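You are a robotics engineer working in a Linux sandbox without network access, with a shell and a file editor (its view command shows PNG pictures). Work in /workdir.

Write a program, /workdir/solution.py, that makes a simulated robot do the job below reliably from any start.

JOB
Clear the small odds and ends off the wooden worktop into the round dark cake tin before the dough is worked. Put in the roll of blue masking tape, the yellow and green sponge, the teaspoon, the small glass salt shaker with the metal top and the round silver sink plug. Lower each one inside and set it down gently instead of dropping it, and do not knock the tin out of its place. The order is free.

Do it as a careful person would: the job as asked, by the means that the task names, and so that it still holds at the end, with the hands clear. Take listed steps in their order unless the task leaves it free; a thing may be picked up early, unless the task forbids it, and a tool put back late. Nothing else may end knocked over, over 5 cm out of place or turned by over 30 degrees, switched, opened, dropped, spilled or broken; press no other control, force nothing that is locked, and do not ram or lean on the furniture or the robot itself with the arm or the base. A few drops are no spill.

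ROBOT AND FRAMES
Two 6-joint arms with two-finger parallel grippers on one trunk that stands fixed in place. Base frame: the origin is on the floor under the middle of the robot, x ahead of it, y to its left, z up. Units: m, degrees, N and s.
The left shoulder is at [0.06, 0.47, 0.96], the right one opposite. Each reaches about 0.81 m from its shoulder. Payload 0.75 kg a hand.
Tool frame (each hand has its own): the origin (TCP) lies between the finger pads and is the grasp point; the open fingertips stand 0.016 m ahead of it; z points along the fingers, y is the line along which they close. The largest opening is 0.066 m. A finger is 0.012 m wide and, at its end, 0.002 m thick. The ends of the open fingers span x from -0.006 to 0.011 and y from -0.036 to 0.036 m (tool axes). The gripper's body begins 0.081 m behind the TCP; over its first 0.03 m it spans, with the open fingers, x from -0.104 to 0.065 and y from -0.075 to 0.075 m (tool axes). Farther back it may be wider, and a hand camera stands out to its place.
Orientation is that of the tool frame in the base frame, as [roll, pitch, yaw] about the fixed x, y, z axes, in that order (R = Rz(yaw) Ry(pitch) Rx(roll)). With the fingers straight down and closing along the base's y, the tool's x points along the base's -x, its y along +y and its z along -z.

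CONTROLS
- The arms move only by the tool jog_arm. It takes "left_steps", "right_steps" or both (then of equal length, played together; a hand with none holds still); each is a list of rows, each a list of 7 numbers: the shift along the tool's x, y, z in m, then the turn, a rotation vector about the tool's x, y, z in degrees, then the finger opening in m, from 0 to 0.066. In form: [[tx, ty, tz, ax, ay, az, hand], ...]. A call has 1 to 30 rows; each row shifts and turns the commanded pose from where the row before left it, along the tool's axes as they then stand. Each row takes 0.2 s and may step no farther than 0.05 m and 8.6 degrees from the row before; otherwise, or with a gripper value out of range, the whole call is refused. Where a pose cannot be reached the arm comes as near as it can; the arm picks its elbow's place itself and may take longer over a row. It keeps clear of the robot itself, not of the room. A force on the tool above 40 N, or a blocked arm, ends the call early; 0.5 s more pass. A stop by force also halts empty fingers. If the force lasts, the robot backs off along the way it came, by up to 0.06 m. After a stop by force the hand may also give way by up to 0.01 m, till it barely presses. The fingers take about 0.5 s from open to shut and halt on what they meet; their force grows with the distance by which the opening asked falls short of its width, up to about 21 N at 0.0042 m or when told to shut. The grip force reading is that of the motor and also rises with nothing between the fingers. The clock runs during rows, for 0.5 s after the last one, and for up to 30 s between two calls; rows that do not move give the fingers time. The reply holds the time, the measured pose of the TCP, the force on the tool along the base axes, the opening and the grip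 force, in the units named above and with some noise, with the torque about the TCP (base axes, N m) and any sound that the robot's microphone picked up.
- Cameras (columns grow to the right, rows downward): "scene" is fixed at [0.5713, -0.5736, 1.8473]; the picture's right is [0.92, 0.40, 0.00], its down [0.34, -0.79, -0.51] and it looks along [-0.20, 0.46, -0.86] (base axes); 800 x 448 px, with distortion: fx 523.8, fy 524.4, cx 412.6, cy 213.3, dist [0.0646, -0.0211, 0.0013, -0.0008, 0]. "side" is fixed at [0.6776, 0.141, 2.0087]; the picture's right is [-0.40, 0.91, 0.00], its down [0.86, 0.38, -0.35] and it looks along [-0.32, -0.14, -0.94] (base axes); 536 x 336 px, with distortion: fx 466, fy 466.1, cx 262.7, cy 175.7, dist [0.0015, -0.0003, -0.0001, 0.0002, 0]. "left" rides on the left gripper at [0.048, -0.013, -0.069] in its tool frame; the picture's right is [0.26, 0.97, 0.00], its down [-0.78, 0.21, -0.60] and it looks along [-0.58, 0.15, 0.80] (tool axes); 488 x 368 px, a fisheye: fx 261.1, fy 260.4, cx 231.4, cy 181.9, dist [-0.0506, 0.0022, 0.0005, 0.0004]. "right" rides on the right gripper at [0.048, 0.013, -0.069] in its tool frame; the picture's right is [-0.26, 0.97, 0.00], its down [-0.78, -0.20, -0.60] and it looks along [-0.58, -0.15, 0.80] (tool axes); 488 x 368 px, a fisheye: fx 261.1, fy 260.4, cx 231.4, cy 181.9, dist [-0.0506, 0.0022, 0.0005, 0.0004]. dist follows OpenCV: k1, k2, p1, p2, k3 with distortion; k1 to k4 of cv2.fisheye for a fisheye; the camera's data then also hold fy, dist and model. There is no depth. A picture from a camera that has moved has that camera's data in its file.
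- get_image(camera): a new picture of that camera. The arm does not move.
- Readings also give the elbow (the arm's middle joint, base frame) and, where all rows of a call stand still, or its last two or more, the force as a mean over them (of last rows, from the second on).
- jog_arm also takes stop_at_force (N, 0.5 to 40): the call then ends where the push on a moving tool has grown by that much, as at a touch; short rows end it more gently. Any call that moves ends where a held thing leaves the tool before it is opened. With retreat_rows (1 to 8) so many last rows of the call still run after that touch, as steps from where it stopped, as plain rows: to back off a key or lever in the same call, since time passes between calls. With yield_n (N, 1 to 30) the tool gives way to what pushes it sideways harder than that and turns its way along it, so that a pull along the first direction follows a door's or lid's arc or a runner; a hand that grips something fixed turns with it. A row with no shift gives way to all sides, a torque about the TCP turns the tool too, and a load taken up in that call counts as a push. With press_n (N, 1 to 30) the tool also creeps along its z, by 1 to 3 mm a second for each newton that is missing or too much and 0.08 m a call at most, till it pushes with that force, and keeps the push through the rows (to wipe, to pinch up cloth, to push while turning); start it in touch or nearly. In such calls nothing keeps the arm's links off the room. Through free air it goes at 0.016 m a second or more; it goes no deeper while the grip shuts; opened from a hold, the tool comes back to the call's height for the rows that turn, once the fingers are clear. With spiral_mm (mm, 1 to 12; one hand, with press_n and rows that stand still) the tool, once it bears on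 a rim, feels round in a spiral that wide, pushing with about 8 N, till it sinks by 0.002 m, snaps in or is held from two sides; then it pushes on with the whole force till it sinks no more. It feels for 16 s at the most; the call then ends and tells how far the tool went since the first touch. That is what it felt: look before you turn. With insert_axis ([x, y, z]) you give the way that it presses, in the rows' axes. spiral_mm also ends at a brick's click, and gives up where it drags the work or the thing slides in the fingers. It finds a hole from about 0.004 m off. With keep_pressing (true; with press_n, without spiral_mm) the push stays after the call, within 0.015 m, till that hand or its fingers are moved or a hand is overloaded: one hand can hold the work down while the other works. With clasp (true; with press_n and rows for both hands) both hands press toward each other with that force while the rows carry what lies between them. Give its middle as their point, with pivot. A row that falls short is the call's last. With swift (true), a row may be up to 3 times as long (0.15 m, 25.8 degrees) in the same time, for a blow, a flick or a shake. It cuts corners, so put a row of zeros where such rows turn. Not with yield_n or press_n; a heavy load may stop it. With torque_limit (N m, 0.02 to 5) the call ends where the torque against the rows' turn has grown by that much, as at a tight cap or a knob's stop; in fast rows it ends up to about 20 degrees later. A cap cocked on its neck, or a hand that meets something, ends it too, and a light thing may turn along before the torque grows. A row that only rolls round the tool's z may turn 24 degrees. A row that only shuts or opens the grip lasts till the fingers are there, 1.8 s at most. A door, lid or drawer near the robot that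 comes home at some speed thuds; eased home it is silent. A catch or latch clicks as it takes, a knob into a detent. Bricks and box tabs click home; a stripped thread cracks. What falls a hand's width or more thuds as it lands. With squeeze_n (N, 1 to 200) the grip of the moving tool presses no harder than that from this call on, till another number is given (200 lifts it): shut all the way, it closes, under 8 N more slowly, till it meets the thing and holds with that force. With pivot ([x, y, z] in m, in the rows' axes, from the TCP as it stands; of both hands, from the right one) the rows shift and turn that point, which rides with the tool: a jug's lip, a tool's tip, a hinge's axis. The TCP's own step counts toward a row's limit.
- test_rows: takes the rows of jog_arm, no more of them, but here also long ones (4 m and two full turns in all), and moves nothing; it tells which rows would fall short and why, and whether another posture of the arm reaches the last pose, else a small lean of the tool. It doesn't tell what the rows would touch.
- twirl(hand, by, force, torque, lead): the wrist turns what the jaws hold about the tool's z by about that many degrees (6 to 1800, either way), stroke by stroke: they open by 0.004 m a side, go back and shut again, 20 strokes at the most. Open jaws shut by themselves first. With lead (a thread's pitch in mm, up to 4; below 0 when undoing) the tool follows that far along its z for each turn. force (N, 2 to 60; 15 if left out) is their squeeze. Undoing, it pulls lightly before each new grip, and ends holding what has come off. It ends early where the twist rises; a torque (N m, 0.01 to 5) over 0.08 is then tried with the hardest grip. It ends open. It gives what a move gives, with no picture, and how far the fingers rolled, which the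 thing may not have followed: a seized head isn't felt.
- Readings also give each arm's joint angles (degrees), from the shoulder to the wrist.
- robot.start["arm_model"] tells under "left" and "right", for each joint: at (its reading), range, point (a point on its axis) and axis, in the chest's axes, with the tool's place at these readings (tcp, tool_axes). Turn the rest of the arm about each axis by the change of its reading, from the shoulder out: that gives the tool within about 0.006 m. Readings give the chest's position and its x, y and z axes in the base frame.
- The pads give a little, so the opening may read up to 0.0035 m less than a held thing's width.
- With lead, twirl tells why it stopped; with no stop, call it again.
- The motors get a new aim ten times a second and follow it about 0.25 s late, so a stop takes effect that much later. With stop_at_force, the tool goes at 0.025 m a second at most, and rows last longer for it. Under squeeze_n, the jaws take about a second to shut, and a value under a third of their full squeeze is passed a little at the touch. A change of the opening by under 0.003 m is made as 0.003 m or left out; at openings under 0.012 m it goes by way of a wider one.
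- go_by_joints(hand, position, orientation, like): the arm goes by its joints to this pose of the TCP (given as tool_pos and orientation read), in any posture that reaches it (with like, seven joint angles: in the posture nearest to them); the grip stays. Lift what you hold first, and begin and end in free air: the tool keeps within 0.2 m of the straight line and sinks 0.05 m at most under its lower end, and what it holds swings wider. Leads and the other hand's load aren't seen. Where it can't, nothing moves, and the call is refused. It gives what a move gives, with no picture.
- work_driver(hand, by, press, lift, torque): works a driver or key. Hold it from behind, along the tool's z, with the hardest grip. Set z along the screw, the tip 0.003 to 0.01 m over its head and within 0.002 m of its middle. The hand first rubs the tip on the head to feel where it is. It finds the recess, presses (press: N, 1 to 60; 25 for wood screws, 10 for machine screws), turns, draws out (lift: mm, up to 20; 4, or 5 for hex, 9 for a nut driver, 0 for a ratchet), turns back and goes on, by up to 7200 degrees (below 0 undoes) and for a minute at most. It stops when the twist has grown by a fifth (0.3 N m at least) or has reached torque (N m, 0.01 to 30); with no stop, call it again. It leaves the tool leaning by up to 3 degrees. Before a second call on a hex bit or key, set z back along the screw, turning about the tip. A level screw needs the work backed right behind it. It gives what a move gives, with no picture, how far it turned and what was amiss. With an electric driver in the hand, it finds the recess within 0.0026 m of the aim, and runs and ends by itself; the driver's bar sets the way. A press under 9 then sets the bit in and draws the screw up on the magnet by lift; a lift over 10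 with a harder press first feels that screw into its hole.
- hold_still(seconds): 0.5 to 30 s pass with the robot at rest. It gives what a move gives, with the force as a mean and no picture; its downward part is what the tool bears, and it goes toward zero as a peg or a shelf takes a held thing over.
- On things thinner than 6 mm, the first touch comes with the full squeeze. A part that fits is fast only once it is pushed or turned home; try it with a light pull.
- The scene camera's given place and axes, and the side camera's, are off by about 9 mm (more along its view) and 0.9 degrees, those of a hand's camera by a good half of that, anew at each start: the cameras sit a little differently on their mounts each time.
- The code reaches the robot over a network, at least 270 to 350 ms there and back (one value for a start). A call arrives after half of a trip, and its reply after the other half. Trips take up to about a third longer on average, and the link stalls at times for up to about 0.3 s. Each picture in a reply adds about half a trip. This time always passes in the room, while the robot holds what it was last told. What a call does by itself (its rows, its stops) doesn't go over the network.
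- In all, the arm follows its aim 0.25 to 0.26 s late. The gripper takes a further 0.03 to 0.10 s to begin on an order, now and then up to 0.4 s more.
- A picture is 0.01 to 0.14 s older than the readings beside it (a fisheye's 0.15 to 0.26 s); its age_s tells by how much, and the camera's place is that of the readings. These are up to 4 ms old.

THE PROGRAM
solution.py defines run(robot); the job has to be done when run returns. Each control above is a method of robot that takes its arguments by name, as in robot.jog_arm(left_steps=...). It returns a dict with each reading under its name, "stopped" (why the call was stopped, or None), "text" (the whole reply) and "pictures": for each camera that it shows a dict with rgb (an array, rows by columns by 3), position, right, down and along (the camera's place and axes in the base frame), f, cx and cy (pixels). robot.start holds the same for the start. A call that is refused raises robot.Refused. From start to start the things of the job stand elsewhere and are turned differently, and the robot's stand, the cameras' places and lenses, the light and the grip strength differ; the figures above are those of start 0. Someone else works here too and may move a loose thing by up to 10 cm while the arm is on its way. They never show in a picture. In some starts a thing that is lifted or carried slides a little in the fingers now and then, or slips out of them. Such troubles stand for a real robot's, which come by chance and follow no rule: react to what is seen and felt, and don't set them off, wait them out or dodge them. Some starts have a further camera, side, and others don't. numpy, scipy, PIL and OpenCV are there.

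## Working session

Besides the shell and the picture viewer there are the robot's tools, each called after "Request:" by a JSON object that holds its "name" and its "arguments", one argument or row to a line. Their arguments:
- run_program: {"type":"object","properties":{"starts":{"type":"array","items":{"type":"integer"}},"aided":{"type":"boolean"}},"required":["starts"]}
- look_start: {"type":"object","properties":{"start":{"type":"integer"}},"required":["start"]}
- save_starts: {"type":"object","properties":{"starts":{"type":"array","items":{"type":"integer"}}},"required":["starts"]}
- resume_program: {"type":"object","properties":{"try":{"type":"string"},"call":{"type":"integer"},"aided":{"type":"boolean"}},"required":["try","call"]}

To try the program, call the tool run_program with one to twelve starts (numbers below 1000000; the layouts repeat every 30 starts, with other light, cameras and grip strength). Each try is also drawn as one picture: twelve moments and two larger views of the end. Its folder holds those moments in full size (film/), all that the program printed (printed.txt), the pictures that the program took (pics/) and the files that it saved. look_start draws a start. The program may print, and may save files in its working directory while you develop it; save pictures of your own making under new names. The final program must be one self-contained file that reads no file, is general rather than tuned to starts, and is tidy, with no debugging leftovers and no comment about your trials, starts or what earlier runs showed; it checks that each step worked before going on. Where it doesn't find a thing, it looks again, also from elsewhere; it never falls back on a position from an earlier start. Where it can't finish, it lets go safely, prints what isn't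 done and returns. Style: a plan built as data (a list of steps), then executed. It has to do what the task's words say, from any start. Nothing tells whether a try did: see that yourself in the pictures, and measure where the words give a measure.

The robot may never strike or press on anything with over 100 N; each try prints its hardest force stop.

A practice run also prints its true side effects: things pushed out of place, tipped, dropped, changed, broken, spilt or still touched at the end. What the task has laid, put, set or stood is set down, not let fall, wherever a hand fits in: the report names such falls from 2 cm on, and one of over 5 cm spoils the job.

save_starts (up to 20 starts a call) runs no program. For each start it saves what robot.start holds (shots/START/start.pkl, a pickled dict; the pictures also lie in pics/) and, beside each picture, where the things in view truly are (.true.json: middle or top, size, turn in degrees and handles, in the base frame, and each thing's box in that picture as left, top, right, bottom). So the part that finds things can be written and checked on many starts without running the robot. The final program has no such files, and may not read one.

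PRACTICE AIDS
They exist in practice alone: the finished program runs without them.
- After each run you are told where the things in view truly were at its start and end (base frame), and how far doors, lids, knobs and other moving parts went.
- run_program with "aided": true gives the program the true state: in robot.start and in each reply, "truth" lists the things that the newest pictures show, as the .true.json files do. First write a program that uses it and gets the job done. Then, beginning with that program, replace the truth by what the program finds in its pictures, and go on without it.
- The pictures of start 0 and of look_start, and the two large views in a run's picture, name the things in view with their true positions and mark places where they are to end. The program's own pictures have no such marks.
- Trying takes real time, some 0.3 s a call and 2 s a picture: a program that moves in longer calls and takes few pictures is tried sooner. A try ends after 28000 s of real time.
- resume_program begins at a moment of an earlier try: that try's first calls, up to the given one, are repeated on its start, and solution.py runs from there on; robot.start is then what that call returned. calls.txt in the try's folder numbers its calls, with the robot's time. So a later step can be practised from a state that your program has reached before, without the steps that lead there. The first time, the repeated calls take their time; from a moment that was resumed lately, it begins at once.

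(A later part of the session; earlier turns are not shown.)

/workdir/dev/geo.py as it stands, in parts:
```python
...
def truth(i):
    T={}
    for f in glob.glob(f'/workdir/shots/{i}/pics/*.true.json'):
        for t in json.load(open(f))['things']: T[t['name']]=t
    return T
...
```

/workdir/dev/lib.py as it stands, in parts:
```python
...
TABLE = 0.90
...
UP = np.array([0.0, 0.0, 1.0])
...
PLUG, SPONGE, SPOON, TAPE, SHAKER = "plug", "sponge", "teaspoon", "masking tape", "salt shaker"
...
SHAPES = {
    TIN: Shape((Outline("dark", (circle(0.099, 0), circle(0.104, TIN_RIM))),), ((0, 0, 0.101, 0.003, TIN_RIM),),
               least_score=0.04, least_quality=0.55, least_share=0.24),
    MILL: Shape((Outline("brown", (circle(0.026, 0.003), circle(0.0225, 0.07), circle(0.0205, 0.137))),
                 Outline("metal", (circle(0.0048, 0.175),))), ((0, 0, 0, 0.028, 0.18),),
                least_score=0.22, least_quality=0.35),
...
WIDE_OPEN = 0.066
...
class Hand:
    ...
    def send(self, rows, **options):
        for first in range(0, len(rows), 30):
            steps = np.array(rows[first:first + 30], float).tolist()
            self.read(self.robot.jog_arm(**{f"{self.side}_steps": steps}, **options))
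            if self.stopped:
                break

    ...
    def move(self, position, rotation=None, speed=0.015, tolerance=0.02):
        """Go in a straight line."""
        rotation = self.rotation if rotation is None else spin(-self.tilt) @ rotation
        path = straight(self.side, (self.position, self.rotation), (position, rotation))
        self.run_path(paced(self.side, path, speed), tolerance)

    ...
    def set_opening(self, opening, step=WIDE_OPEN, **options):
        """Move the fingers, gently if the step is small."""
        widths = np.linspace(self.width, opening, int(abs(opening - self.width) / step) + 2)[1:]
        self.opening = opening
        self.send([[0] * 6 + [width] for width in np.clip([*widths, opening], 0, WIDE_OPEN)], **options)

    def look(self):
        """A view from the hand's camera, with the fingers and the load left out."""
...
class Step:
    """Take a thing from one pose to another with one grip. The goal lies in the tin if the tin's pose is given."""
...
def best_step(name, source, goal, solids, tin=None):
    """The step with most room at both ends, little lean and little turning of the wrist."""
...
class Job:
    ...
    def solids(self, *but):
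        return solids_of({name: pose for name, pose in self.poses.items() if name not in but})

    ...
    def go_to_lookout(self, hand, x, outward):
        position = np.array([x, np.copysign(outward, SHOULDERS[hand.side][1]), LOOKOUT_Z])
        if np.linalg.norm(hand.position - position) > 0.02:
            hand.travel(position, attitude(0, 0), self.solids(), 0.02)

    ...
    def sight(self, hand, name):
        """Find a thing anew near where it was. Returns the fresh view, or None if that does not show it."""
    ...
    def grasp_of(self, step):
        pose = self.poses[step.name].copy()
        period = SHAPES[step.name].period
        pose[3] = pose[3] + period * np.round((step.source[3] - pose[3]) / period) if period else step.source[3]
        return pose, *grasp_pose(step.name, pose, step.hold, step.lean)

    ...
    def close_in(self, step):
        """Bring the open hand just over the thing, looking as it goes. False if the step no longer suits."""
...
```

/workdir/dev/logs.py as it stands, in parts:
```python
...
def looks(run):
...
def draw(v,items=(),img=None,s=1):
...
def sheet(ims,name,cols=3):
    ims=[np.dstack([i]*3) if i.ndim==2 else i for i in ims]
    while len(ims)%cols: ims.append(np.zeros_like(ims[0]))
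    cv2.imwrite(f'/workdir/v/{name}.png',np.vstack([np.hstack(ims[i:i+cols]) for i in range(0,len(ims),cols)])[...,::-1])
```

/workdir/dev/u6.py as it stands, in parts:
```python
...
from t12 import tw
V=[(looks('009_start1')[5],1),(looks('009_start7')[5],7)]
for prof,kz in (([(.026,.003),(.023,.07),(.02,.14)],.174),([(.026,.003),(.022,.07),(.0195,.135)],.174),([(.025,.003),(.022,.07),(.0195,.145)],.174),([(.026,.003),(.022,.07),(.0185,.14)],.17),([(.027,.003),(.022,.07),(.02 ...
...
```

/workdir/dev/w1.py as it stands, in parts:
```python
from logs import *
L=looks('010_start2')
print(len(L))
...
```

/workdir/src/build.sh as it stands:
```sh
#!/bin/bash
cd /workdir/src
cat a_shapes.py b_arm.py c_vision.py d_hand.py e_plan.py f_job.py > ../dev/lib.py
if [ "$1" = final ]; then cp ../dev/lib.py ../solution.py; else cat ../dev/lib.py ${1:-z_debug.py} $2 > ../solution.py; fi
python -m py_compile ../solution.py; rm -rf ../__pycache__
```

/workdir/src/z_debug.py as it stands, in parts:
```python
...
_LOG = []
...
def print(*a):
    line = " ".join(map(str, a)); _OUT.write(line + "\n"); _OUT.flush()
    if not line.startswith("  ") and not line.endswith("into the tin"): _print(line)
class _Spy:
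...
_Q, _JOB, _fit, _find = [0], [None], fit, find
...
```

View /workdir/v/w2.png

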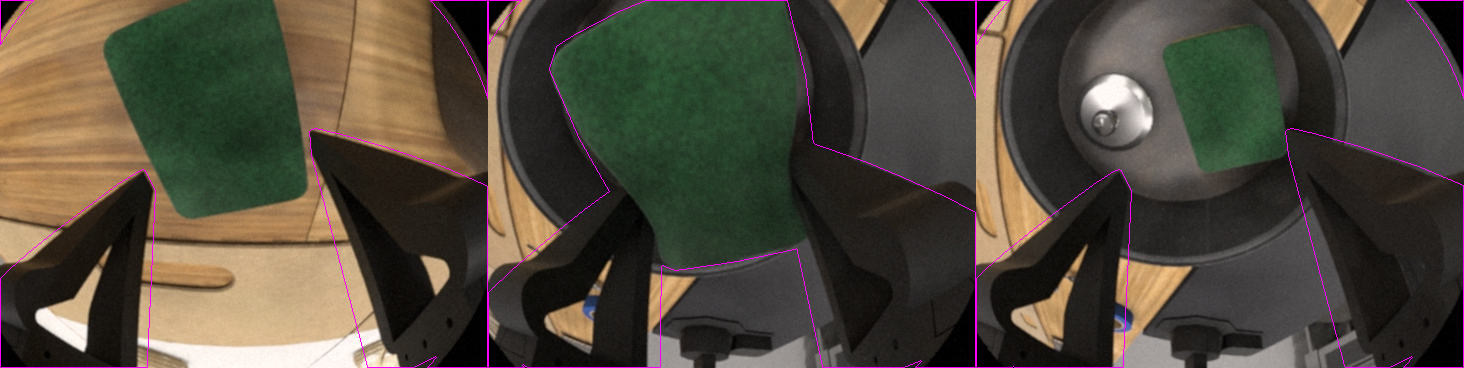

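```bash
cd /workdir; for s in 1 7; do echo == $s; awk '/sponge: the sponge met/{c++} c>=1' runs/010_start$s/full.txt | cut -c1-230 | grep -v survey | head -24; grep -n 'thud\|heard' runs/010_start$s/full.txt | cut -c1-250; done; cat > dev/w2.py <<'E'
from logs import *
ims=[]
for r in ['010_start1','010_start7']:
    L=looks(r)
    idx=[i for i,v in enumerate(L) if v.truth.get(SPONGE) and v.truth[SPONGE]['centre'][2]>0.96 and v.load is None]
    print(r,idx)
    for i in idx[:3]:
        print(i,L[i].side,L[i].pivot,L[i].truth[SPONGE])
    idx=[i for i in idx if L[i].side=='right']
    ims+=[draw(L[i]) for i in idx[:3]]
sheet(ims,'w2')
E
cd dev; python w2.py
```

```text
== 1
sponge: the sponge met something at +52 mm
      [748s r 30r  [0.4445, -0.3136, 1.0442] w41.2 g6.5 F[14.6, 7.5, 6.1]  ]
      [753s r 18r  [0.4245, -0.396, 0.9684] w41.2 g6.1 F[0.4, 1.1, 5.3]  ]
      [754s r 4r  [0.4259, -0.3954, 0.9554] w41.2 g6.5 F[1.4, 1.6, 6.7]  ]
      [758s r 16r {'stop_at_force': 3} [0.4253, -0.3963, 0.9229] w41.4 g6.1 F[0.8, 1.2, -0.1] stopped in row 12 (right hand): the force on the tool changed by as much as was asked; the commanded pose now lies on the row's line, as
  set down -3.1 mm from the expected height
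      [760s r 8r  [0.4238, -0.3974, 0.9233] w65.9 g0.1 F[-3.0, -1.0, -2.0]  ]
      [762s r 8r  [0.4254, -0.3938, 0.9795] w65.9 g0.0 F[0.5, 0.3, -8.4]  ]
      [764s r 2r  [0.4256, -0.3937, 0.98] w65.9 g0.1 F[1.8, 0.6, -8.2]  ]
      [765s r 2r  [0.4257, -0.3937, 0.9808] w65.9 g0.1 F[3.2, -0.4, -7.4]  ]
      [767s r 8r  [0.4243, -0.393, 1.0612] w65.9 g0.0 F[0.8, -0.5, -8.4]  ]
      [769s r 2r  [0.4244, -0.3929, 1.0617] w65.9 g0.1 F[1.9, -0.7, -7.4]  ]
      [775s r 30r  [0.3619, -0.1718, 1.1615] w65.9 g0.0 F[-16.2, -15.7, -17.6]  ]
      [779s r 9r  [0.3585, -0.3101, 1.1595] w65.9 g0.2 F[13.8, 8.5, 11.6]  ]
      [782s r 8r  [0.3608, -0.4403, 1.1614] w65.9 g0.0 F[13.9, 2.1, 9.5]  ]
      [784s r 8r  [0.3592, -0.5588, 1.1599] w65.9 g0.1 F[-8.5, 4.6, -8.4]  ]
      [789s l 17r  [0.3588, 0.1704, 1.1584] w66.1 g0.1 F[-14.9, 15.8, -17.1]  ]
      [792s l 9r  [0.3609, 0.3074, 1.1596] w66.1 g0.0 F[15.9, -8.4, 11.9]  ]
      [795s l 8r  [0.3609, 0.4425, 1.1607] w66.1 g0.0 F[14.8, -1.9, 11.8]  ]
      [798s l 8r  [0.3585, 0.5599, 1.1613] w66.1 g0.0 F[-11.8, -5.1, -12.2]  ]
   step lean -15 hold [0.0, 0.0, 0.021, 0.0] room 61 from [0.433, -0.398, 0.9, 2.206] to [0.368, -0.015, 0.904, 4.974]
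sponge: right hand, into the tin
      [818s l 7r  [0.2909, 0.4994, 1.1592] w66.1 g0.2 F[11.8, 3.5, 10.1]  ]
      [824s r 29r  [0.43, -0.3947, 1.0176] w65.9 g0.1 F[2.3, -1.0, 6.1]  ]
379:      [899s r 30r  [0.2328, -0.1126, 1.1558] w66.1 g0.0 F[-5.7, -13.4, -11.9]  ['heard: thud']]
== 7
sponge: the sponge met something at +58 mm
      [858s r 26r  [0.3996, -0.2275, 0.9667] w48.8 g5.5 F[3.6, 3.0, 7.1]  ]
      [859s r 4r  [0.3982, -0.2268, 0.9549] w48.8 g4.7 F[2.9, 1.9, 6.5]  ]
      [863s r 16r {'stop_at_force': 3} [0.3982, -0.2286, 0.9208] w48.8 g5.4 F[-3.4, -2.3, -1.1] stopped in row 13 (right hand): the force on the tool changed by as much as was asked; the commanded pose now lies on the row's line, 
  set down -5.7 mm from the expected height
      [865s r 6r  [0.3981, -0.2282, 0.9209] w65.5 g0.1 F[-0.1, 0.3, -1.1]  ]
      [867s r 8r  [0.4006, -0.2273, 0.9813] w65.5 g0.0 F[-0.1, -1.3, -8.3]  ]
      [869s r 2r  [0.4009, -0.227, 0.9818] w65.5 g0.0 F[0.0, -0.7, -7.4]  ]
      [870s r 2r  [0.401, -0.2268, 0.9823] w65.5 g0.0 F[0.7, 0.2, -6.4]  ]
      [872s r 8r  [0.4007, -0.2263, 1.0603] w65.5 g0.1 F[-14.4, -12.3, -10.1]  ]
      [873s r 2r  [0.4009, -0.2262, 1.0605] w65.5 g0.1 F[-13.2, -10.8, -8.1]  ]
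      [880s r 28r  [0.2281, -0.1094, 1.1618] w65.5 g0.0 F[3.4, 3.6, -4.6]  ]
      [883s r 9r  [0.2309, -0.24, 1.159] w65.5 g0.1 F[7.7, 11.5, 11.5]  ]
      [886s r 8r  [0.2296, -0.3703, 1.1619] w65.5 g0.1 F[7.2, 6.6, 10.2]  ]
      [889s r 12r  [0.2292, -0.5299, 1.1589] w65.5 g0.2 F[8.7, -3.7, 8.0]  ]
      [894s l 20r  [0.2319, 0.1111, 1.1619] w65.9 g0.0 F[-6.4, 13.6, -10.6]  ]
      [897s l 8r  [0.2304, 0.239, 1.1591] w65.9 g0.1 F[6.5, -10.2, 8.9]  ]
      [900s l 8r  [0.2284, 0.3698, 1.1596] w65.9 g0.2 F[10.5, -3.8, 10.2]  ]
      [904s l 12r  [0.23, 0.5296, 1.1603] w65.9 g0.0 F[9.7, 1.5, 8.7]  ]
   step lean 20 hold [0.0, 0.0, 0.021, 0.0] room 67 from [0.415, -0.243, 0.9, 2.063] to [0.37, 0.037, 0.904, 1.047]
sponge: right hand, into the tin
      [927s l 6r  [0.2902, 0.5014, 1.1609] w65.9 g0.0 F[-10.6, -0.2, -10.5]  ]
      [933s r 25r  [0.4311, -0.2727, 1.0206] w65.5 g0.0 F[3.6, 0.3, 7.4]  ]
   sight True sponge [0 3] z2.4 [-0.  -0.9 -0.6] q1.00
562:      [1333s r 8r  [0.289, -0.5007, 1.1599] w65.9 g0.1 F[10.6, -1.0, 8.8]  ['heard: thud']]
010_start1 []
010_start7 [146, 147, 148]
146 right [ 0.2912 -0.1394  1.1589] {'name': 'sponge', 'centre': [0.297, -0.134, 1.129], 'corners': [[0.346, -0.16, 1.128], [0.341, -0.101, 1.136], [0.248, -0.108, 1.131], [0.253, -0.167, 1.123]], 'top_z': 1.161}
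147 right [ 0.2895 -0.2595  1.1615] {'name': 'sponge', 'centre': [0.294, -0.254, 1.129], 'corners': [[0.336, -0.286, 1.145], [0.339, -0.222, 1.134], [0.252, -0.222, 1.113], [0.249, -0.286, 1.123]], 'top_z': 1.158}
148 right [ 0.2906 -0.3804  1.1596] {'name': 'sponge', 'centre': [0.293, -0.376, 1.124], 'corners': [[0.336, -0.409, 1.132], [0.339, -0.344, 1.125], [0.25, -0.342, 1.115], [0.247, -0.407, 1.122]], 'top_z': 1.151}
```

View /workdir/v/w2.png

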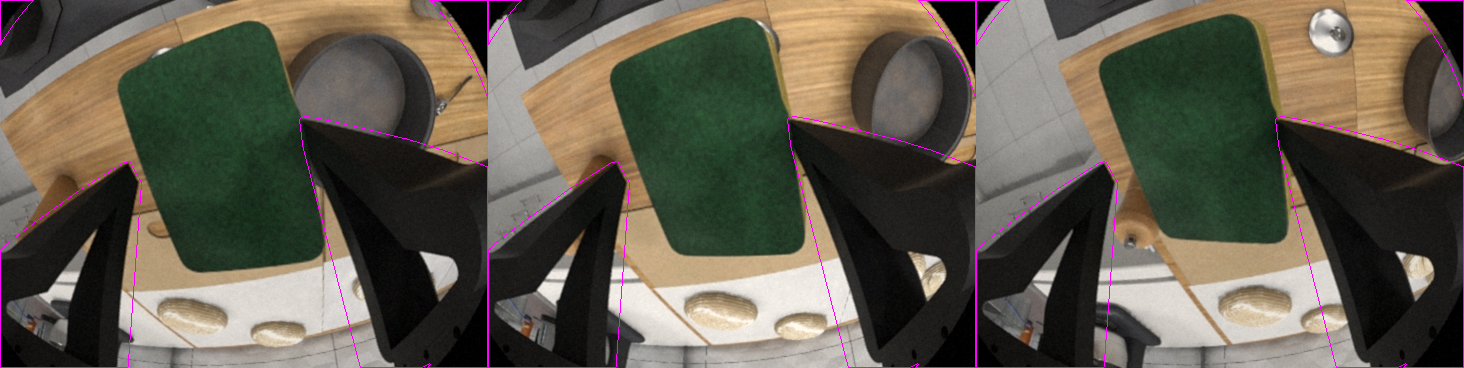

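```bash
cd /workdir; cat > dev/w3.py <<'E'
from logs import *
ims=[]
for r in ['010_start1','010_start7','010_start2','009_start1','009_start7','008_start7']:
    try: L=looks(r)
    except Exception as e: print(r,e); continue
    for i,v in enumerate(L):
        if v.load is not None and 0.02<v.width<0.064 and L[i-1].load is None and v.truth.get(SPONGE) and v.truth[SPONGE]['centre'][2]>0.96:
            j=next((k for k in range(i,len(L)) if L[k].load is None),None)
            print(r,i,round(v.width*1e3),'before',L[i-1].truth[SPONGE]['centre'],L[i-1].truth[SPONGE]['top_z'],'after',None if j is None else L[j].truth[SPONGE]['centre'])
            a=draw(L[i-1]);b=draw(v)
            cv2.putText(a,f'{r} {i}',(5,360),0,.6,(255,255,0),1)
            ims+=[a,b]
ims=[cv2.resize(i,None,fx=.66,fy=.66,interpolation=cv2.INTER_AREA) for i in ims]
sheet(ims,'w3',6)
E
cd dev; python w3.py
```

```text
010_start1 86 41 before [0.43, -0.4, 0.916] 0.932 after [0.433, -0.396, 0.916]
010_start1 98 40 before [0.433, -0.396, 0.916] 0.932 after [0.41, -0.328, 0.92]
010_start1 110 24 before [0.41, -0.328, 0.92] 0.94 after [0.407, -0.325, 0.936]
010_start7 96 49 before [0.407, -0.242, 0.916] 0.932 after [0.407, -0.241, 0.916]
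010_start7 108 48 before [0.407, -0.241, 0.916] 0.932 after [0.397, -0.244, 0.916]
010_start7 120 47 before [0.397, -0.244, 0.916] 0.932 after [0.382, -0.204, 0.916]
010_start7 132 47 before [0.382, -0.204, 0.916] 0.932 after [0.245, -0.1, 0.916]
010_start7 144 45 before [0.245, -0.1, 0.916] 0.932 after [0.297, -0.134, 1.129]
010_start7 156 46 before [0.303, -0.497, 0.916] 0.932 after [0.303, -0.497, 0.916]
010_start7 168 46 before [0.303, -0.497, 0.916] 0.932 after None
010_start2 17 48 before [0.389, -0.297, 0.916] 0.932 after [0.282, -0.109, 0.92]
009_start1 35 40 before [0.43, -0.4, 0.916] 0.932 after [0.39, 0.006, 0.932]
009_start7 38 47 before [0.407, -0.242, 0.916] 0.932 after [0.356, 0.028, 0.937]
008_start7 [Errno 2] No such file or directory: '/workdir/runs/008_start7/log.pkl'
```

View /workdir/v/w3.png

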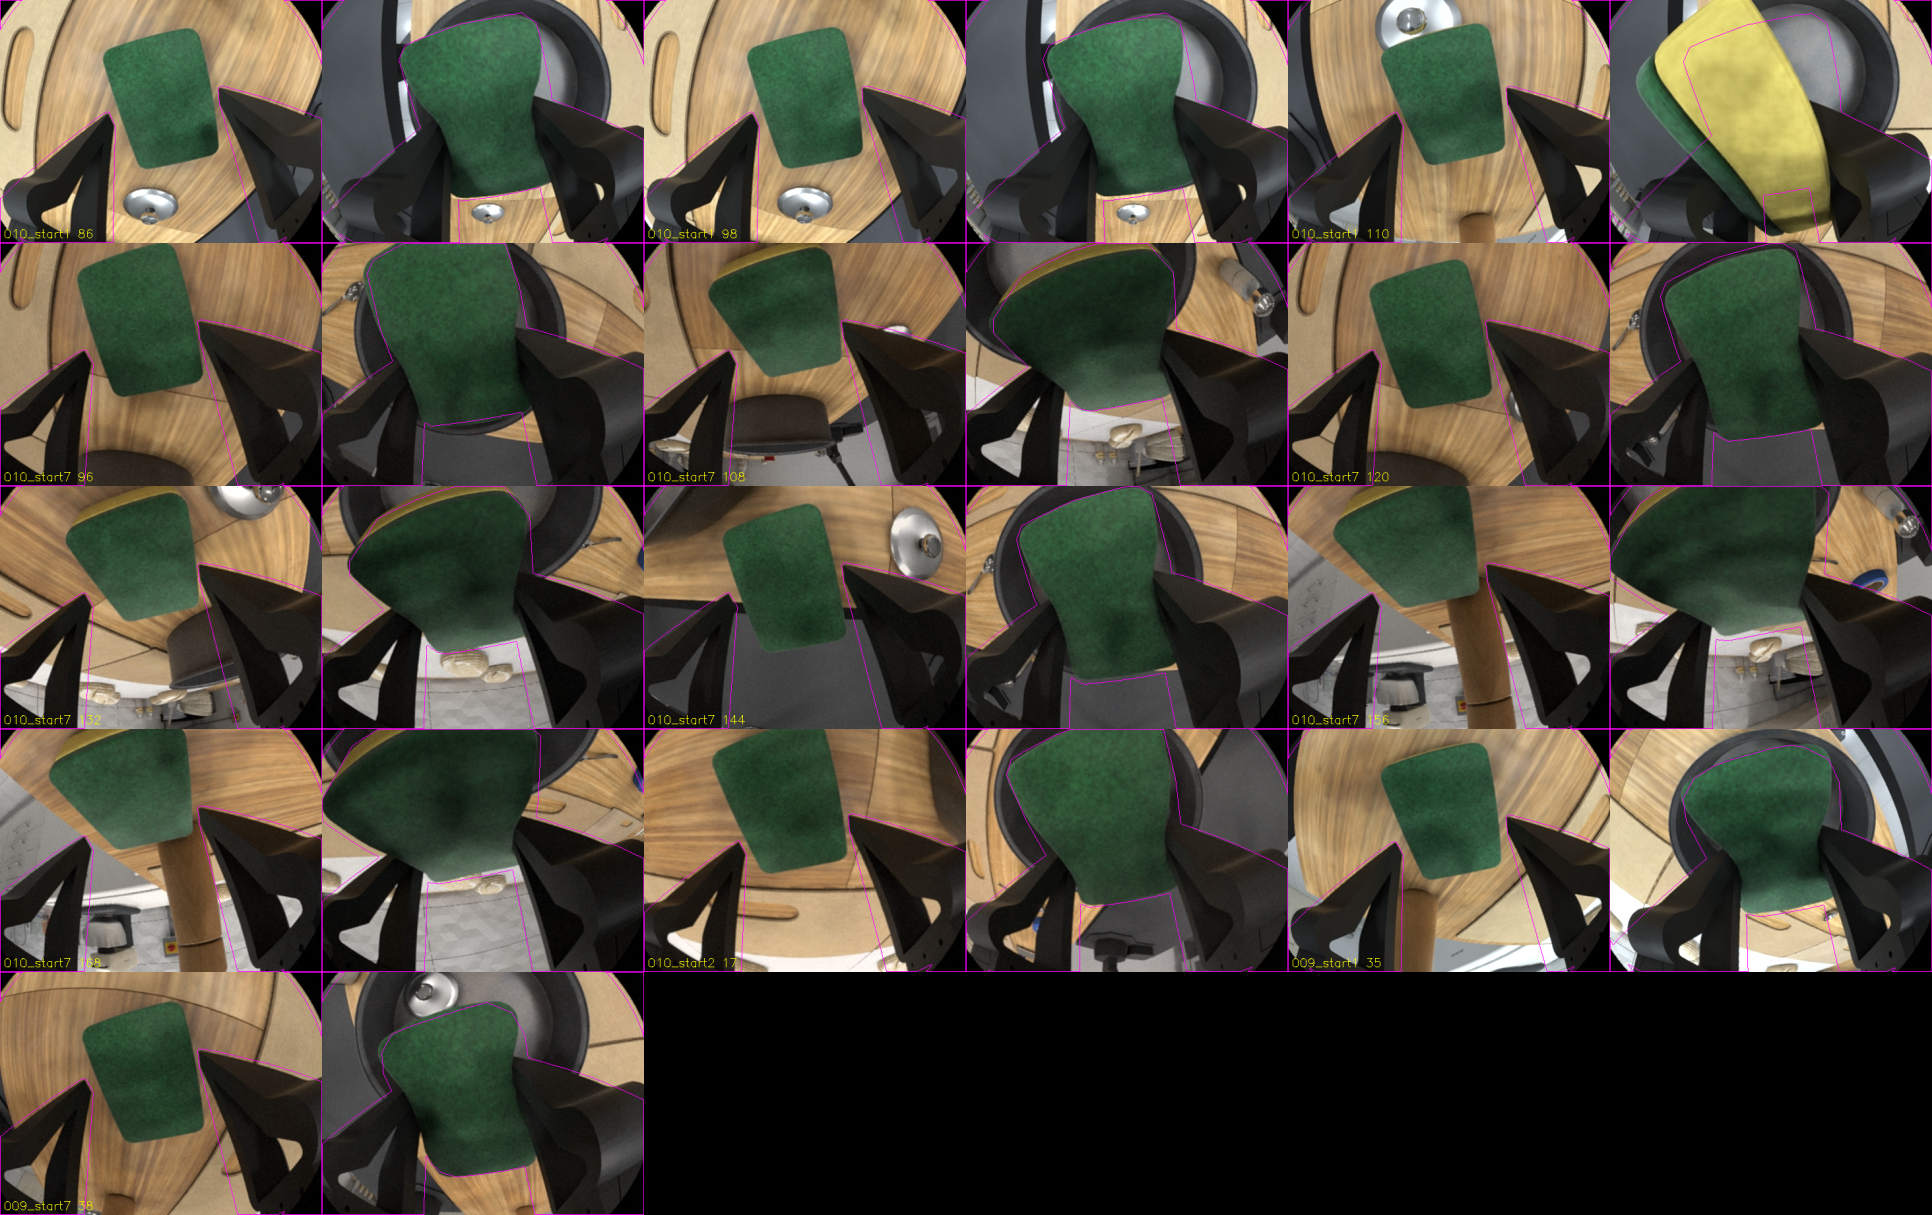

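```bash
cd /workdir/src; cat > x1.py <<'E'


def run(robot):
    _JOB[0] = job = Job(_Spy(robot)); hand = job.hands["right"]; spy = job.robot
    def tp():
        t = spy.truth[SPONGE]; k = np.array(t['corners']); d = k[1]-k[0]; d2 = k[2]-k[1]
        d = d if np.hypot(*d[:2]) > np.hypot(*d2[:2]) else d2
        return np.r_[t['centre'][:2], TABLE, np.arctan2(d[1], d[0])]
    try:
        for n in SHAPES:
            t = spy.truth.get(n) or next((v for k, v in spy.truth.items() if n.split()[-1] in k), None)
            if t and n != SPONGE: job.poses[n] = np.r_[t["centre"][:2], TABLE, np.radians(t.get("yaw", 0))]
        job.poses[SPONGE] = tp()
        job.go_to_lookout(hand, 0.29, 0.3); hand.look()
        job.go_to_lookout(hand, 0.29, 0.4); hand.look()
        variants = [("w56", 11), ("w56", 5), ("w56", 18), ("s3", 11), ("w52", 11)]
        for cycle in range(15):
            mode, tip = variants[cycle % len(variants)]
            job.poses[SPONGE] = tp()
            step = best_step(SPONGE, job.poses[SPONGE], job.poses[SPONGE], job.solids(SPONGE))
            step = Step(SPONGE, "right", (0, 0, tip / 1000 + 0.01, step.hold[3]), 0.0, step.source, step.goal)
            if cycle == 0:
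                if not job.close_in(step): print("close_in failed"); continue
            else:
                job.sight(hand, SPONGE)
            pose, position, rotation = job.grasp_of(step)
            hand.move(np.r_[position[:2], 0.955], rotation)
            hand.move(position, rotation, speed=0.006, tolerance=0.01)
            z0 = hand.position[2]; off = ((hand.position - position) @ rotation * 1e3).round(1)
            if mode[0] == "w": hand.set_opening(int(mode[1:]) / 1000, 0.004, squeeze_n=200)
            else: hand.set_opening(0, squeeze_n=int(mode[1:]))
            hand.move(hand.position + 0.04 * UP, speed=0.01)
            w = hand.width; g = _LOG[-1][2]["right_gripper_force"]
            hand.move(hand.position - 0.028 * UP, speed=0.008)
            z1 = hand.position[2]; before = hand.joints
            hand.send([[0] * 6 + [hand.opening]] * 8, press_n=1, insert_axis=(hand.rotation.T @ -UP).tolist())
            text = _LOG[-1][2]["text"]; z2 = hand.position[2]
            if cycle == 0: print(text)
            hand.aim = hand.aim + hand.joints - before
            hand.set_opening(WIDE_OPEN, 0.004); z3 = hand.position[2]
            hand.move(np.r_[hand.position[:2], 0.975], speed=0.01)
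            hand.look()
            zs = spy.truth[SPONGE]["centre"][2]
            print(f"{cycle} {mode} tip{tip} off{off} w{w * 1e3:.1f} g{g} press {(z1 - z0) * 1e3:.1f}->{(z2 - z0) * 1e3:.1f}->{(z3 - z0) * 1e3:.1f} sponge z {zs}", "STUCK" if zs > 0.921 else "")
            for k in range(4):
                if spy.truth[SPONGE]["centre"][2] <= 0.921: break
                hand.move(np.r_[hand.position[:2], z0 + (0.004 if k else -0.003)], speed=0.01)
                before = hand.joints
                if k: hand.send([[0, s * 0.012, 0, 0, 0, 0, WIDE_OPEN] for s in (1, -2, 2, -2, 1)], swift=True)
                hand.move(np.r_[hand.position[:2], 0.975], speed=0.035)
                hand.look(); print("   retry", k, spy.truth[SPONGE]["centre"])
            else: break
    except Exception: print(_tb.format_exc())
    finally: print("robot", spy.t); _pk.dump(_LOG, open("log.pkl", "wb"))
E
./build.sh z_debug.py x1.py
```

```text
(no output)
```

Request:
{"name": "run_program", "arguments": {
  "starts": [1,7],
  "aided": true
}}

```text
start 1: the program ran to its end; ended at 199 s after 102 calls; force stops 0; side effects: none; picture: runs/011_start1/film.png
truly, at the start (base frame, m): masking tape middle [0.445, 0.431, 0.912], turned -25.0 degrees; cake tin middle [0.402, -0.024, 0.937], turned -78.0 degrees; sponge middle [0.43, -0.4, 0.916]; teaspoon middle [0.434, 0.239, 0.907], turned 19.0 degrees; salt shaker middle [0.31, 0.196, 0.944], turned 24.0 degrees; plug middle [0.328, -0.25, 0.913], turned -14.0 degrees
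truly, at the end (base frame, m): masking tape middle [0.445, 0.431, 0.912], turned -25.0 degrees; cake tin middle [0.402, -0.024, 0.937], turned -78.0 degrees; sponge middle [0.417, -0.41, 0.916]; teaspoon middle [0.434, 0.239, 0.907], turned 19.0 degrees; salt shaker middle [0.31, 0.196, 0.944], turned 24.0 degrees; plug middle [0.328, -0.25, 0.913], turned -14.0 degrees; salt mill middle [0.45, -0.53, 0.99], turned -90.0 degrees
truly, parts that move: right pantry cupboard door turns from 0 (shut) to 108 (open) degrees: 0 at the start, 0 to 0 on the way, 0 at the end
time: 28.7
left_tool_pos: [0.2591, 0.1313, 1.1625]
left_orientation: [179.5, -0.3, 179.9]
left_ft_force: [-0.5, 1.7, -1.1]
left_mean force: [-0.7, 1.45, -0.96]
left_torque: [-0.1, -0.02, 0.01]
left_gripper_width: 0.0661
left_gripper_force: 0.0
left_joint angles: [59.5, 12.0, 0.0, 54.2, 0.1, 114.4, 59.4]
left_elbow: [0.121, 0.366, 1.241]
right_tool_pos: [0.4276, -0.3975, 0.9342]
right_orientation: [-178.9, 0.5, -48.8]
right_ft_force: [2.6, 0.5, 6.7]
right_mean force: [1.71, -0.09, 5.88]
right_torque: [-0.11, 0.31, 0.02]
right_gripper_width: 0.0554
right_gripper_force: 2.8
right_joint angles: [10.6, 7.0, 0.0, 105.9, 1.0, 66.3, -121.0]
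right_elbow: [0.154, -0.4519, 1.2508]
right joints allow a turn about the tool's z of: [290.0, -50.0]
chest position: [0.0, 0.0, 0.96]
chest axes: [[1.0, 0.0, 0.0], [0.0, 1.0, 0.0], [0.0, 0.0, 1.0]]
0 w56 tip11 off[ 0.7 -0.8 -1.6] w55.4 g2.7 press 8.6->5.0->4.7 sponge z 0.916 
1 w56 tip5 off[-0.6 -0.7  0.1] w56.3 g2.5 press 9.7->6.5->6.1 sponge z 0.916 
2 w56 tip18 off[ 0.5 -0.7  0.7] w55.3 g2.0 press 12.1->8.2->7.9 sponge z 0.916 
3 s3 tip11 off[-0.4 -0.4 -2.5] w55.1 g1.6 press 8.3->7.7->7.6 sponge z 0.961 STUCK
4 w52 tip11 off[ 0.6 -1.4 -2.1] w50.2 g0.1 press 12.0->11.5->11.6 sponge z 0.916 
5 w56 tip11 off[-0.2 -2.4 -2.8] w55.4 g1.5 press 9.2->7.6->7.5 sponge z 0.916 
6 w56 tip5 off[-0.7 -0.4  1.7] w55.6 g2.6 press 9.9->6.5->6.2 sponge z 0.916 
7 w56 tip18 off[ 0.5  0.1 -0.5] w54.9 g2.2 press 11.6->7.8->7.6 sponge z 0.951 STUCK
   !! 199s stopped in row 7 (right hand): the held thing left the tool; the commanded pose is now the measured one []
Traceback (most recent call last):
  File "solution.py", line 1168, in run
    hand.move(hand.position + 0.04 * UP, speed=0.01)
    ~~~~~~~~~^^^^^^^^^^^^^^^^^^^^^^^^^^^^^^^^^^^^^^^
  File "solution.py", line 525, in move
    self.run_path(paced(self.side, path, speed), tolerance)
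    ~~~~~~~~~~~~~^^^^^^^^^^^^^^^^^^^^^^^^^^^^^^^^^^^^^^^^^^
  File "solution.py", line 519, in run_path
    raise Setback(f"the {self.side} hand ended {short * 1000:.0f} mm short ({self.stopped or 'held up'})")
<run_path>.Setback: the right hand ended 2 mm short (stopped in row 7 (right hand): the held thing left the tool; the commanded pose is now the measured one)

robot 199.2

start 7: the program ran to its end; ended at 211 s after 115 calls; force stops 0; side effects: sponge is still touched; picture: runs/011_start7/film.png
truly, at the start (base frame, m): masking tape middle [0.319, 0.438, 0.912], turned 104.0 degrees; cake tin middle [0.383, 0.01, 0.937], turned -90.0 degrees; sponge middle [0.407, -0.242, 0.916]; teaspoon middle [0.39, 0.224, 0.907], turned -64.0 degrees; salt shaker middle [0.243, 0.157, 0.944], turned 133.0 degrees; plug middle [0.287, -0.206, 0.913], turned 118.0 degrees; salt mill middle [0.4, -0.48, 0.99], turned -90.0 degrees
truly, at the end (base frame, m): masking tape middle [0.319, 0.438, 0.912], turned 104.0 degrees; cake tin middle [0.383, 0.01, 0.937], turned -90.0 degrees; sponge middle [0.422, -0.25, 0.927]; teaspoon middle [0.39, 0.224, 0.907], turned -64.0 degrees; salt shaker middle [0.243, 0.157, 0.944], turned 133.0 degrees; plug middle [0.287, -0.206, 0.913], turned 118.0 degrees; salt mill middle [0.4, -0.48, 0.99], turned -90.0 degrees
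truly, parts that move: right pantry cupboard door turns from 0 (shut) to 108 (open) degrees: 0 at the start, 0 to 0 on the way, 0 at the end
ft_ft_force: [0.4, 0.1, -1.0]
left_mean force: [-0.06, 0.23, -0.31]
left_torque: [-0.01, 0.02, -0.03]
left_gripper_width: 0.0659
left_gripper_force: 0.1
left_joint angles: [49.1, 0.9, 0.0, 69.0, -0.2, 110.7, 49.0]
left_elbow: [0.102, 0.422, 1.259]
right_tool_pos: [0.4085, -0.2471, 0.9364]
right_orientation: [-179.1, -0.8, 117.3]
right_ft_force: [0.7, 0.6, 5.8]
right_mean force: [1.76, 1.41, 5.66]
right_torque: [-0.24, 0.3, -0.01]
right_gripper_width: 0.0545
right_gripper_force: 2.6
right_joint angles: [32.1, 14.6, 0.0, 94.7, 1.0, 71.5, 94.5]
right_elbow: [0.1729, -0.3992, 1.2349]
right joints allow a turn about the tool's z of: [80.0, -270.0]
chest position: [0.0001, -0.0001, 0.9601]
chest axes: [[1.0, 0.0, 0.0], [0.0, 1.0, 0.0], [0.0, 0.0, 1.0]]
0 w56 tip11 off[-0.4  0.6 -1.7] w54.5 g2.7 press 10.7->6.2->5.9 sponge z 0.916 
1 w56 tip5 off[ 0.5 -0.2 -0.2] w54.7 g3.8 press 8.2->4.5->4.3 sponge z 0.938 STUCK
2 w56 tip18 off[ 0.   0.6 -0.2] w54.3 g2.1 press 9.8->5.2->4.8 sponge z 0.916 
3 s3 tip11 off[ 0.6  0.4 -0. ] w58.3 g2.3 press 9.9->5.1->4.7 sponge z 0.916 
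   !! 96s stopped in row 5 (right hand): the held thing left the tool; the commanded pose is now the measured one []
4 w52 tip11 off[ 0.8  0.7 -0. ] w51.5 g4.1 press 14.8->10.1->9.6 sponge z 0.916 
5 w56 tip11 off[-0.8  0.4  0.5] w56.4 g3.1 press 10.1->7.2->6.7 sponge z 0.916 
6 w56 tip5 off[ 0.  -0.5  0.4] w54.7 g3.2 press 10.3->6.8->6.1 sponge z 0.938 STUCK
7 w56 tip18 off[ 0.8 -0.  -0.2] w54.1 g2.3 press 10.8->6.3->6.0 sponge z 0.946 STUCK
8 s3 tip11 off[2.1 0.7 0.3] w58.3 g2.0 press 11.4->7.8->7.5 sponge z 0.916 
   !! 209s stopped in row 3 (right hand): the held thing left the tool; the commanded pose is now the measured one []
   !! 211s stopped in row 2 (right hand): the held thing left the tool; the commanded pose is now the measured one []
Traceback (most recent call last):
  File "solution.py", line 1168, in run
    hand.move(hand.position + 0.04 * UP, speed=0.01)
    ~~~~~~~~~^^^^^^^^^^^^^^^^^^^^^^^^^^^^^^^^^^^^^^^
  File "solution.py", line 525, in move
    self.run_path(paced(self.side, path, speed), tolerance)
    ~~~~~~~~~~~~~^^^^^^^^^^^^^^^^^^^^^^^^^^^^^^^^^^^^^^^^^^
  File "solution.py", line 519, in run_path
    raise Setback(f"the {self.side} hand ended {short * 1000:.0f} mm short ({self.stopped or 'held up'})")
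<run_path>.Setback: the right hand ended 28 mm short (stopped in row 2 (right hand): the held thing left the tool; the commanded pose is now the measured one)

robot 211.0
```

```bash
cd /workdir; for s in 1 7; do echo == $s; grep 'retry\|tip' runs/011_start$s/full.txt | cut -c1-200; done; awk '/^3 s3/{c=1} c' runs/011_start1/full.txt | head -36 | cut -c1-150; cat > dev/w3.py <<'E'
from logs import *
ims=[]
for r in ['011_start1','011_start7']:
    L=looks(r)
    for i,v in enumerate(L):
        if v.truth[SPONGE]['centre'][2]>0.921 and L[i-1].truth[SPONGE]['centre'][2]<0.921:
            for k in (i,i+1):
                a=draw(L[min(k,len(L)-1)]);cv2.putText(a,f'{r} {k}',(5,360),0,.6,(255,255,0),1);ims.append(a)
            t=v.truth[SPONGE];print(r,i,v.pivot,((np.array(t['corners'])-v.pivot)@v.rot*1e3).round().tolist())
sheet(ims,'w3',4)
E
cd dev; python w3.py
```

```text
== 1
0 w56 tip11 off[ 0.7 -0.8 -1.6] w55.4 g2.7 press 8.6->5.0->4.7 sponge z 0.916 
1 w56 tip5 off[-0.6 -0.7  0.1] w56.3 g2.5 press 9.7->6.5->6.1 sponge z 0.916 
2 w56 tip18 off[ 0.5 -0.7  0.7] w55.3 g2.0 press 12.1->8.2->7.9 sponge z 0.916 
3 s3 tip11 off[-0.4 -0.4 -2.5] w55.1 g1.6 press 8.3->7.7->7.6 sponge z 0.961 STUCK
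   retry 0 [0.429, -0.401, 0.941]
   retry 1 [0.428, -0.402, 0.916]
4 w52 tip11 off[ 0.6 -1.4 -2.1] w50.2 g0.1 press 12.0->11.5->11.6 sponge z 0.916 
5 w56 tip11 off[-0.2 -2.4 -2.8] w55.4 g1.5 press 9.2->7.6->7.5 sponge z 0.916 
6 w56 tip5 off[-0.7 -0.4  1.7] w55.6 g2.6 press 9.9->6.5->6.2 sponge z 0.916 
7 w56 tip18 off[ 0.5  0.1 -0.5] w54.9 g2.2 press 11.6->7.8->7.6 sponge z 0.951 STUCK
   retry 0 [0.423, -0.406, 0.916]
== 7
0 w56 tip11 off[-0.4  0.6 -1.7] w54.5 g2.7 press 10.7->6.2->5.9 sponge z 0.916 
1 w56 tip5 off[ 0.5 -0.2 -0.2] w54.7 g3.8 press 8.2->4.5->4.3 sponge z 0.938 STUCK
   retry 0 [0.424, -0.238, 0.916]
2 w56 tip18 off[ 0.   0.6 -0.2] w54.3 g2.1 press 9.8->5.2->4.8 sponge z 0.916 
3 s3 tip11 off[ 0.6  0.4 -0. ] w58.3 g2.3 press 9.9->5.1->4.7 sponge z 0.916 
4 w52 tip11 off[ 0.8  0.7 -0. ] w51.5 g4.1 press 14.8->10.1->9.6 sponge z 0.916 
5 w56 tip11 off[-0.8  0.4  0.5] w56.4 g3.1 press 10.1->7.2->6.7 sponge z 0.916 
6 w56 tip5 off[ 0.  -0.5  0.4] w54.7 g3.2 press 10.3->6.8->6.1 sponge z 0.938 STUCK
   retry 0 [0.416, -0.248, 0.934]
   retry 1 [0.422, -0.251, 0.916]
7 w56 tip18 off[ 0.8 -0.  -0.2] w54.1 g2.3 press 10.8->6.3->6.0 sponge z 0.946 STUCK
   retry 0 [0.422, -0.25, 0.916]
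8 s3 tip11 off[2.1 0.7 0.3] w58.3 g2.0 press 11.4->7.8->7.5 sponge z 0.916 
3 s3 tip11 off[-0.4 -0.4 -2.5] w55.1 g1.6 press 8.3->7.7->7.6 sponge z 0.961 STUCK
      [96s r 8r  [0.427, -0.4, 0.9256] w65.5 g0.1 F[1.6, -0.5, 6.3]  ]
      [97s r 3r  [0.4281, -0.3991, 0.9739] w65.5 g0.0 F[0.4, -0.4, -8.7]  ]
   retry 0 [0.429, -0.401, 0.941]
      [100s r 7r  [0.427, -0.3996, 0.9355] w65.5 g0.0 F[2.1, 1.3, 6.1]  ]
      [102s r 5r {'swift': True} [0.427, -0.3986, 0.9309] w65.5 g0.1 F[8.1, 1.4, 1.8]  ]
      [103s r 3r  [0.4262, -0.3993, 0.9757] w65.5 g0.1 F[1.4, -0.4, -8.5]  ]
   retry 1 [0.428, -0.402, 0.916]
   sight True sponge [-1  1] z0.3 [-0.5  1.2 -0. ] q1.00
      [106s r 3r  [0.4253, -0.3986, 0.9537] w65.5 g0.1 F[2.0, 0.2, 6.6]  ]
      [108s r 7r  [0.4261, -0.398, 0.9294] w65.9 g1.0 F[0.7, -1.2, 9.2]  ]
      [110s r 5r {'squeeze_n': 200} [0.4257, -0.3985, 0.9278] w51.8 g2.7 F[1.9, 0.0, 8.5]  ]
      [112s r 7r  [0.4254, -0.3986, 0.9669] w50.2 g0.1 F[1.6, -0.3, -8.3]  ]
      [114s r 6r  [0.4254, -0.3982, 0.9414] w50.6 g0.0 F[1.3, 0.0, 9.2]  ]
      [117s r 8r {'press_n': 1, 'insert_axis': [-0.012217000835247169, 0.031408414882513225, 0.9994319668517511]} [0.425, -0.3982, 0.9409] w50.6 g0.3 
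      [120s r 5r  [0.4251, -0.3982, 0.941] w65.9 g0.1 F[3.4, -0.6, 2.2]  ]
      [122s r 6r  [0.425, -0.3977, 0.9745] w66.1 g0.1 F[0.5, -0.1, -8.1]  ]
4 w52 tip11 off[ 0.6 -1.4 -2.1] w50.2 g0.1 press 12.0->11.5->11.6 sponge z 0.916 
   sight True sponge [-1  2] z0.3 [-0.6  1.2 -0. ] q1.00
      [124s r 3r  [0.4275, -0.3955, 0.9545] w66.1 g0.0 F[1.7, 0.4, 6.0]  ]
      [126s r 7r  [0.4299, -0.3925, 0.9301] w66.1 g0.3 F[2.6, 0.5, 8.0]  ]
      [128s r 4r {'squeeze_n': 200} [0.4296, -0.3927, 0.9288] w55.8 g2.9 F[-3.2, -0.1, 3.5]  ]
      [130s r 7r  [0.4287, -0.3934, 0.9679] w55.4 g1.5 F[0.3, 1.6, -9.0]  ]
      [132s r 6r  [0.4273, -0.394, 0.9393] w55.4 g1.9 F[2.2, 0.5, 6.4]  ]
      [135s r 8r {'press_n': 1, 'insert_axis': [-0.005235963831419578, 0.020942132809846623, 0.999766978728609]} [0.4277, -0.3938, 0.9377] w55.6 g1.9 
      [137s r 4r  [0.4277, -0.3942, 0.9376] w66.1 g0.1 F[0.6, 0.4, 1.4]  ]
      [139s r 6r  [0.428, -0.3937, 0.976] w66.1 g0.1 F[0.8, -0.6, -8.6]  ]
5 w56 tip11 off[-0.2 -2.4 -2.8] w55.4 g1.5 press 9.2->7.6->7.5 sponge z 0.916 
   sight True sponge [-1  2] z0.5 [-0.5  1.2 -0. ] q1.02
      [142s r 3r  [0.4216, -0.4021, 0.9561] w66.1 g0.0 F[13.3, 2.4, 2.3]  ]
      [145s r 9r  [0.4214, -0.3995, 0.9198] w66.1 g0.1 F[1.5, -0.3, 6.4]  ]
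      [146s r 4r {'squeeze_n': 200} [0.4207, -0.3994, 0.9181] w55.6 g3.6 F[1.4, 0.0, 5.4]  ]
      [149s r 7r  [0.4203, -0.3993, 0.9583] w55.6 g2.6 F[0.8, 0.3, -9.1]  ]
      [151s r 6r  [0.4201, -0.3995, 0.9297] w55.6 g2.5 F[1.9, 0.6, 6.0]  ]
      [153s r 8r {'press_n': 1, 'insert_axis': [-0.0069812602979615525, 0.0139618400906594, 0.9998781570901203]} [0.4201, -0.3993, 0.9263] w55.6 g2.8 
      [160s r 4r  [0.4199, -0.3994, 0.926] w66.1 g0.0 F[1.5, 0.2, 1.3]  ]
011_start1 10 [ 0.4272 -0.4001  0.9764] [[51.0, -30.0, 13.0], [-39.0, -33.0, 17.0], [-41.0, 32.0, 19.0], [49.0, 35.0, 15.0]]
011_start1 20 [ 0.4204 -0.4018  0.976 ] [[49.0, -30.0, 15.0], [-40.0, -29.0, 17.0], [-39.0, 34.0, 35.0], [51.0, 34.0, 34.0]]
011_start7 6 [ 0.4083 -0.2485  0.9766] [[-48.0, 18.0, 44.0], [37.0, 36.0, 25.0], [53.0, -26.0, 33.0], [-33.0, -45.0, 51.0]]
011_start7 17 [ 0.4243 -0.2479  0.9766] [[-48.0, 19.0, 40.0], [39.0, 35.0, 27.0], [52.0, -28.0, 37.0], [-35.0, -43.0, 50.0]]
011_start7 21 [ 0.4237 -0.2529  0.9764] [[-41.0, 34.0, 27.0], [51.0, 29.0, 34.0], [48.0, -31.0, 35.0], [-45.0, -26.0, 27.0]]
```

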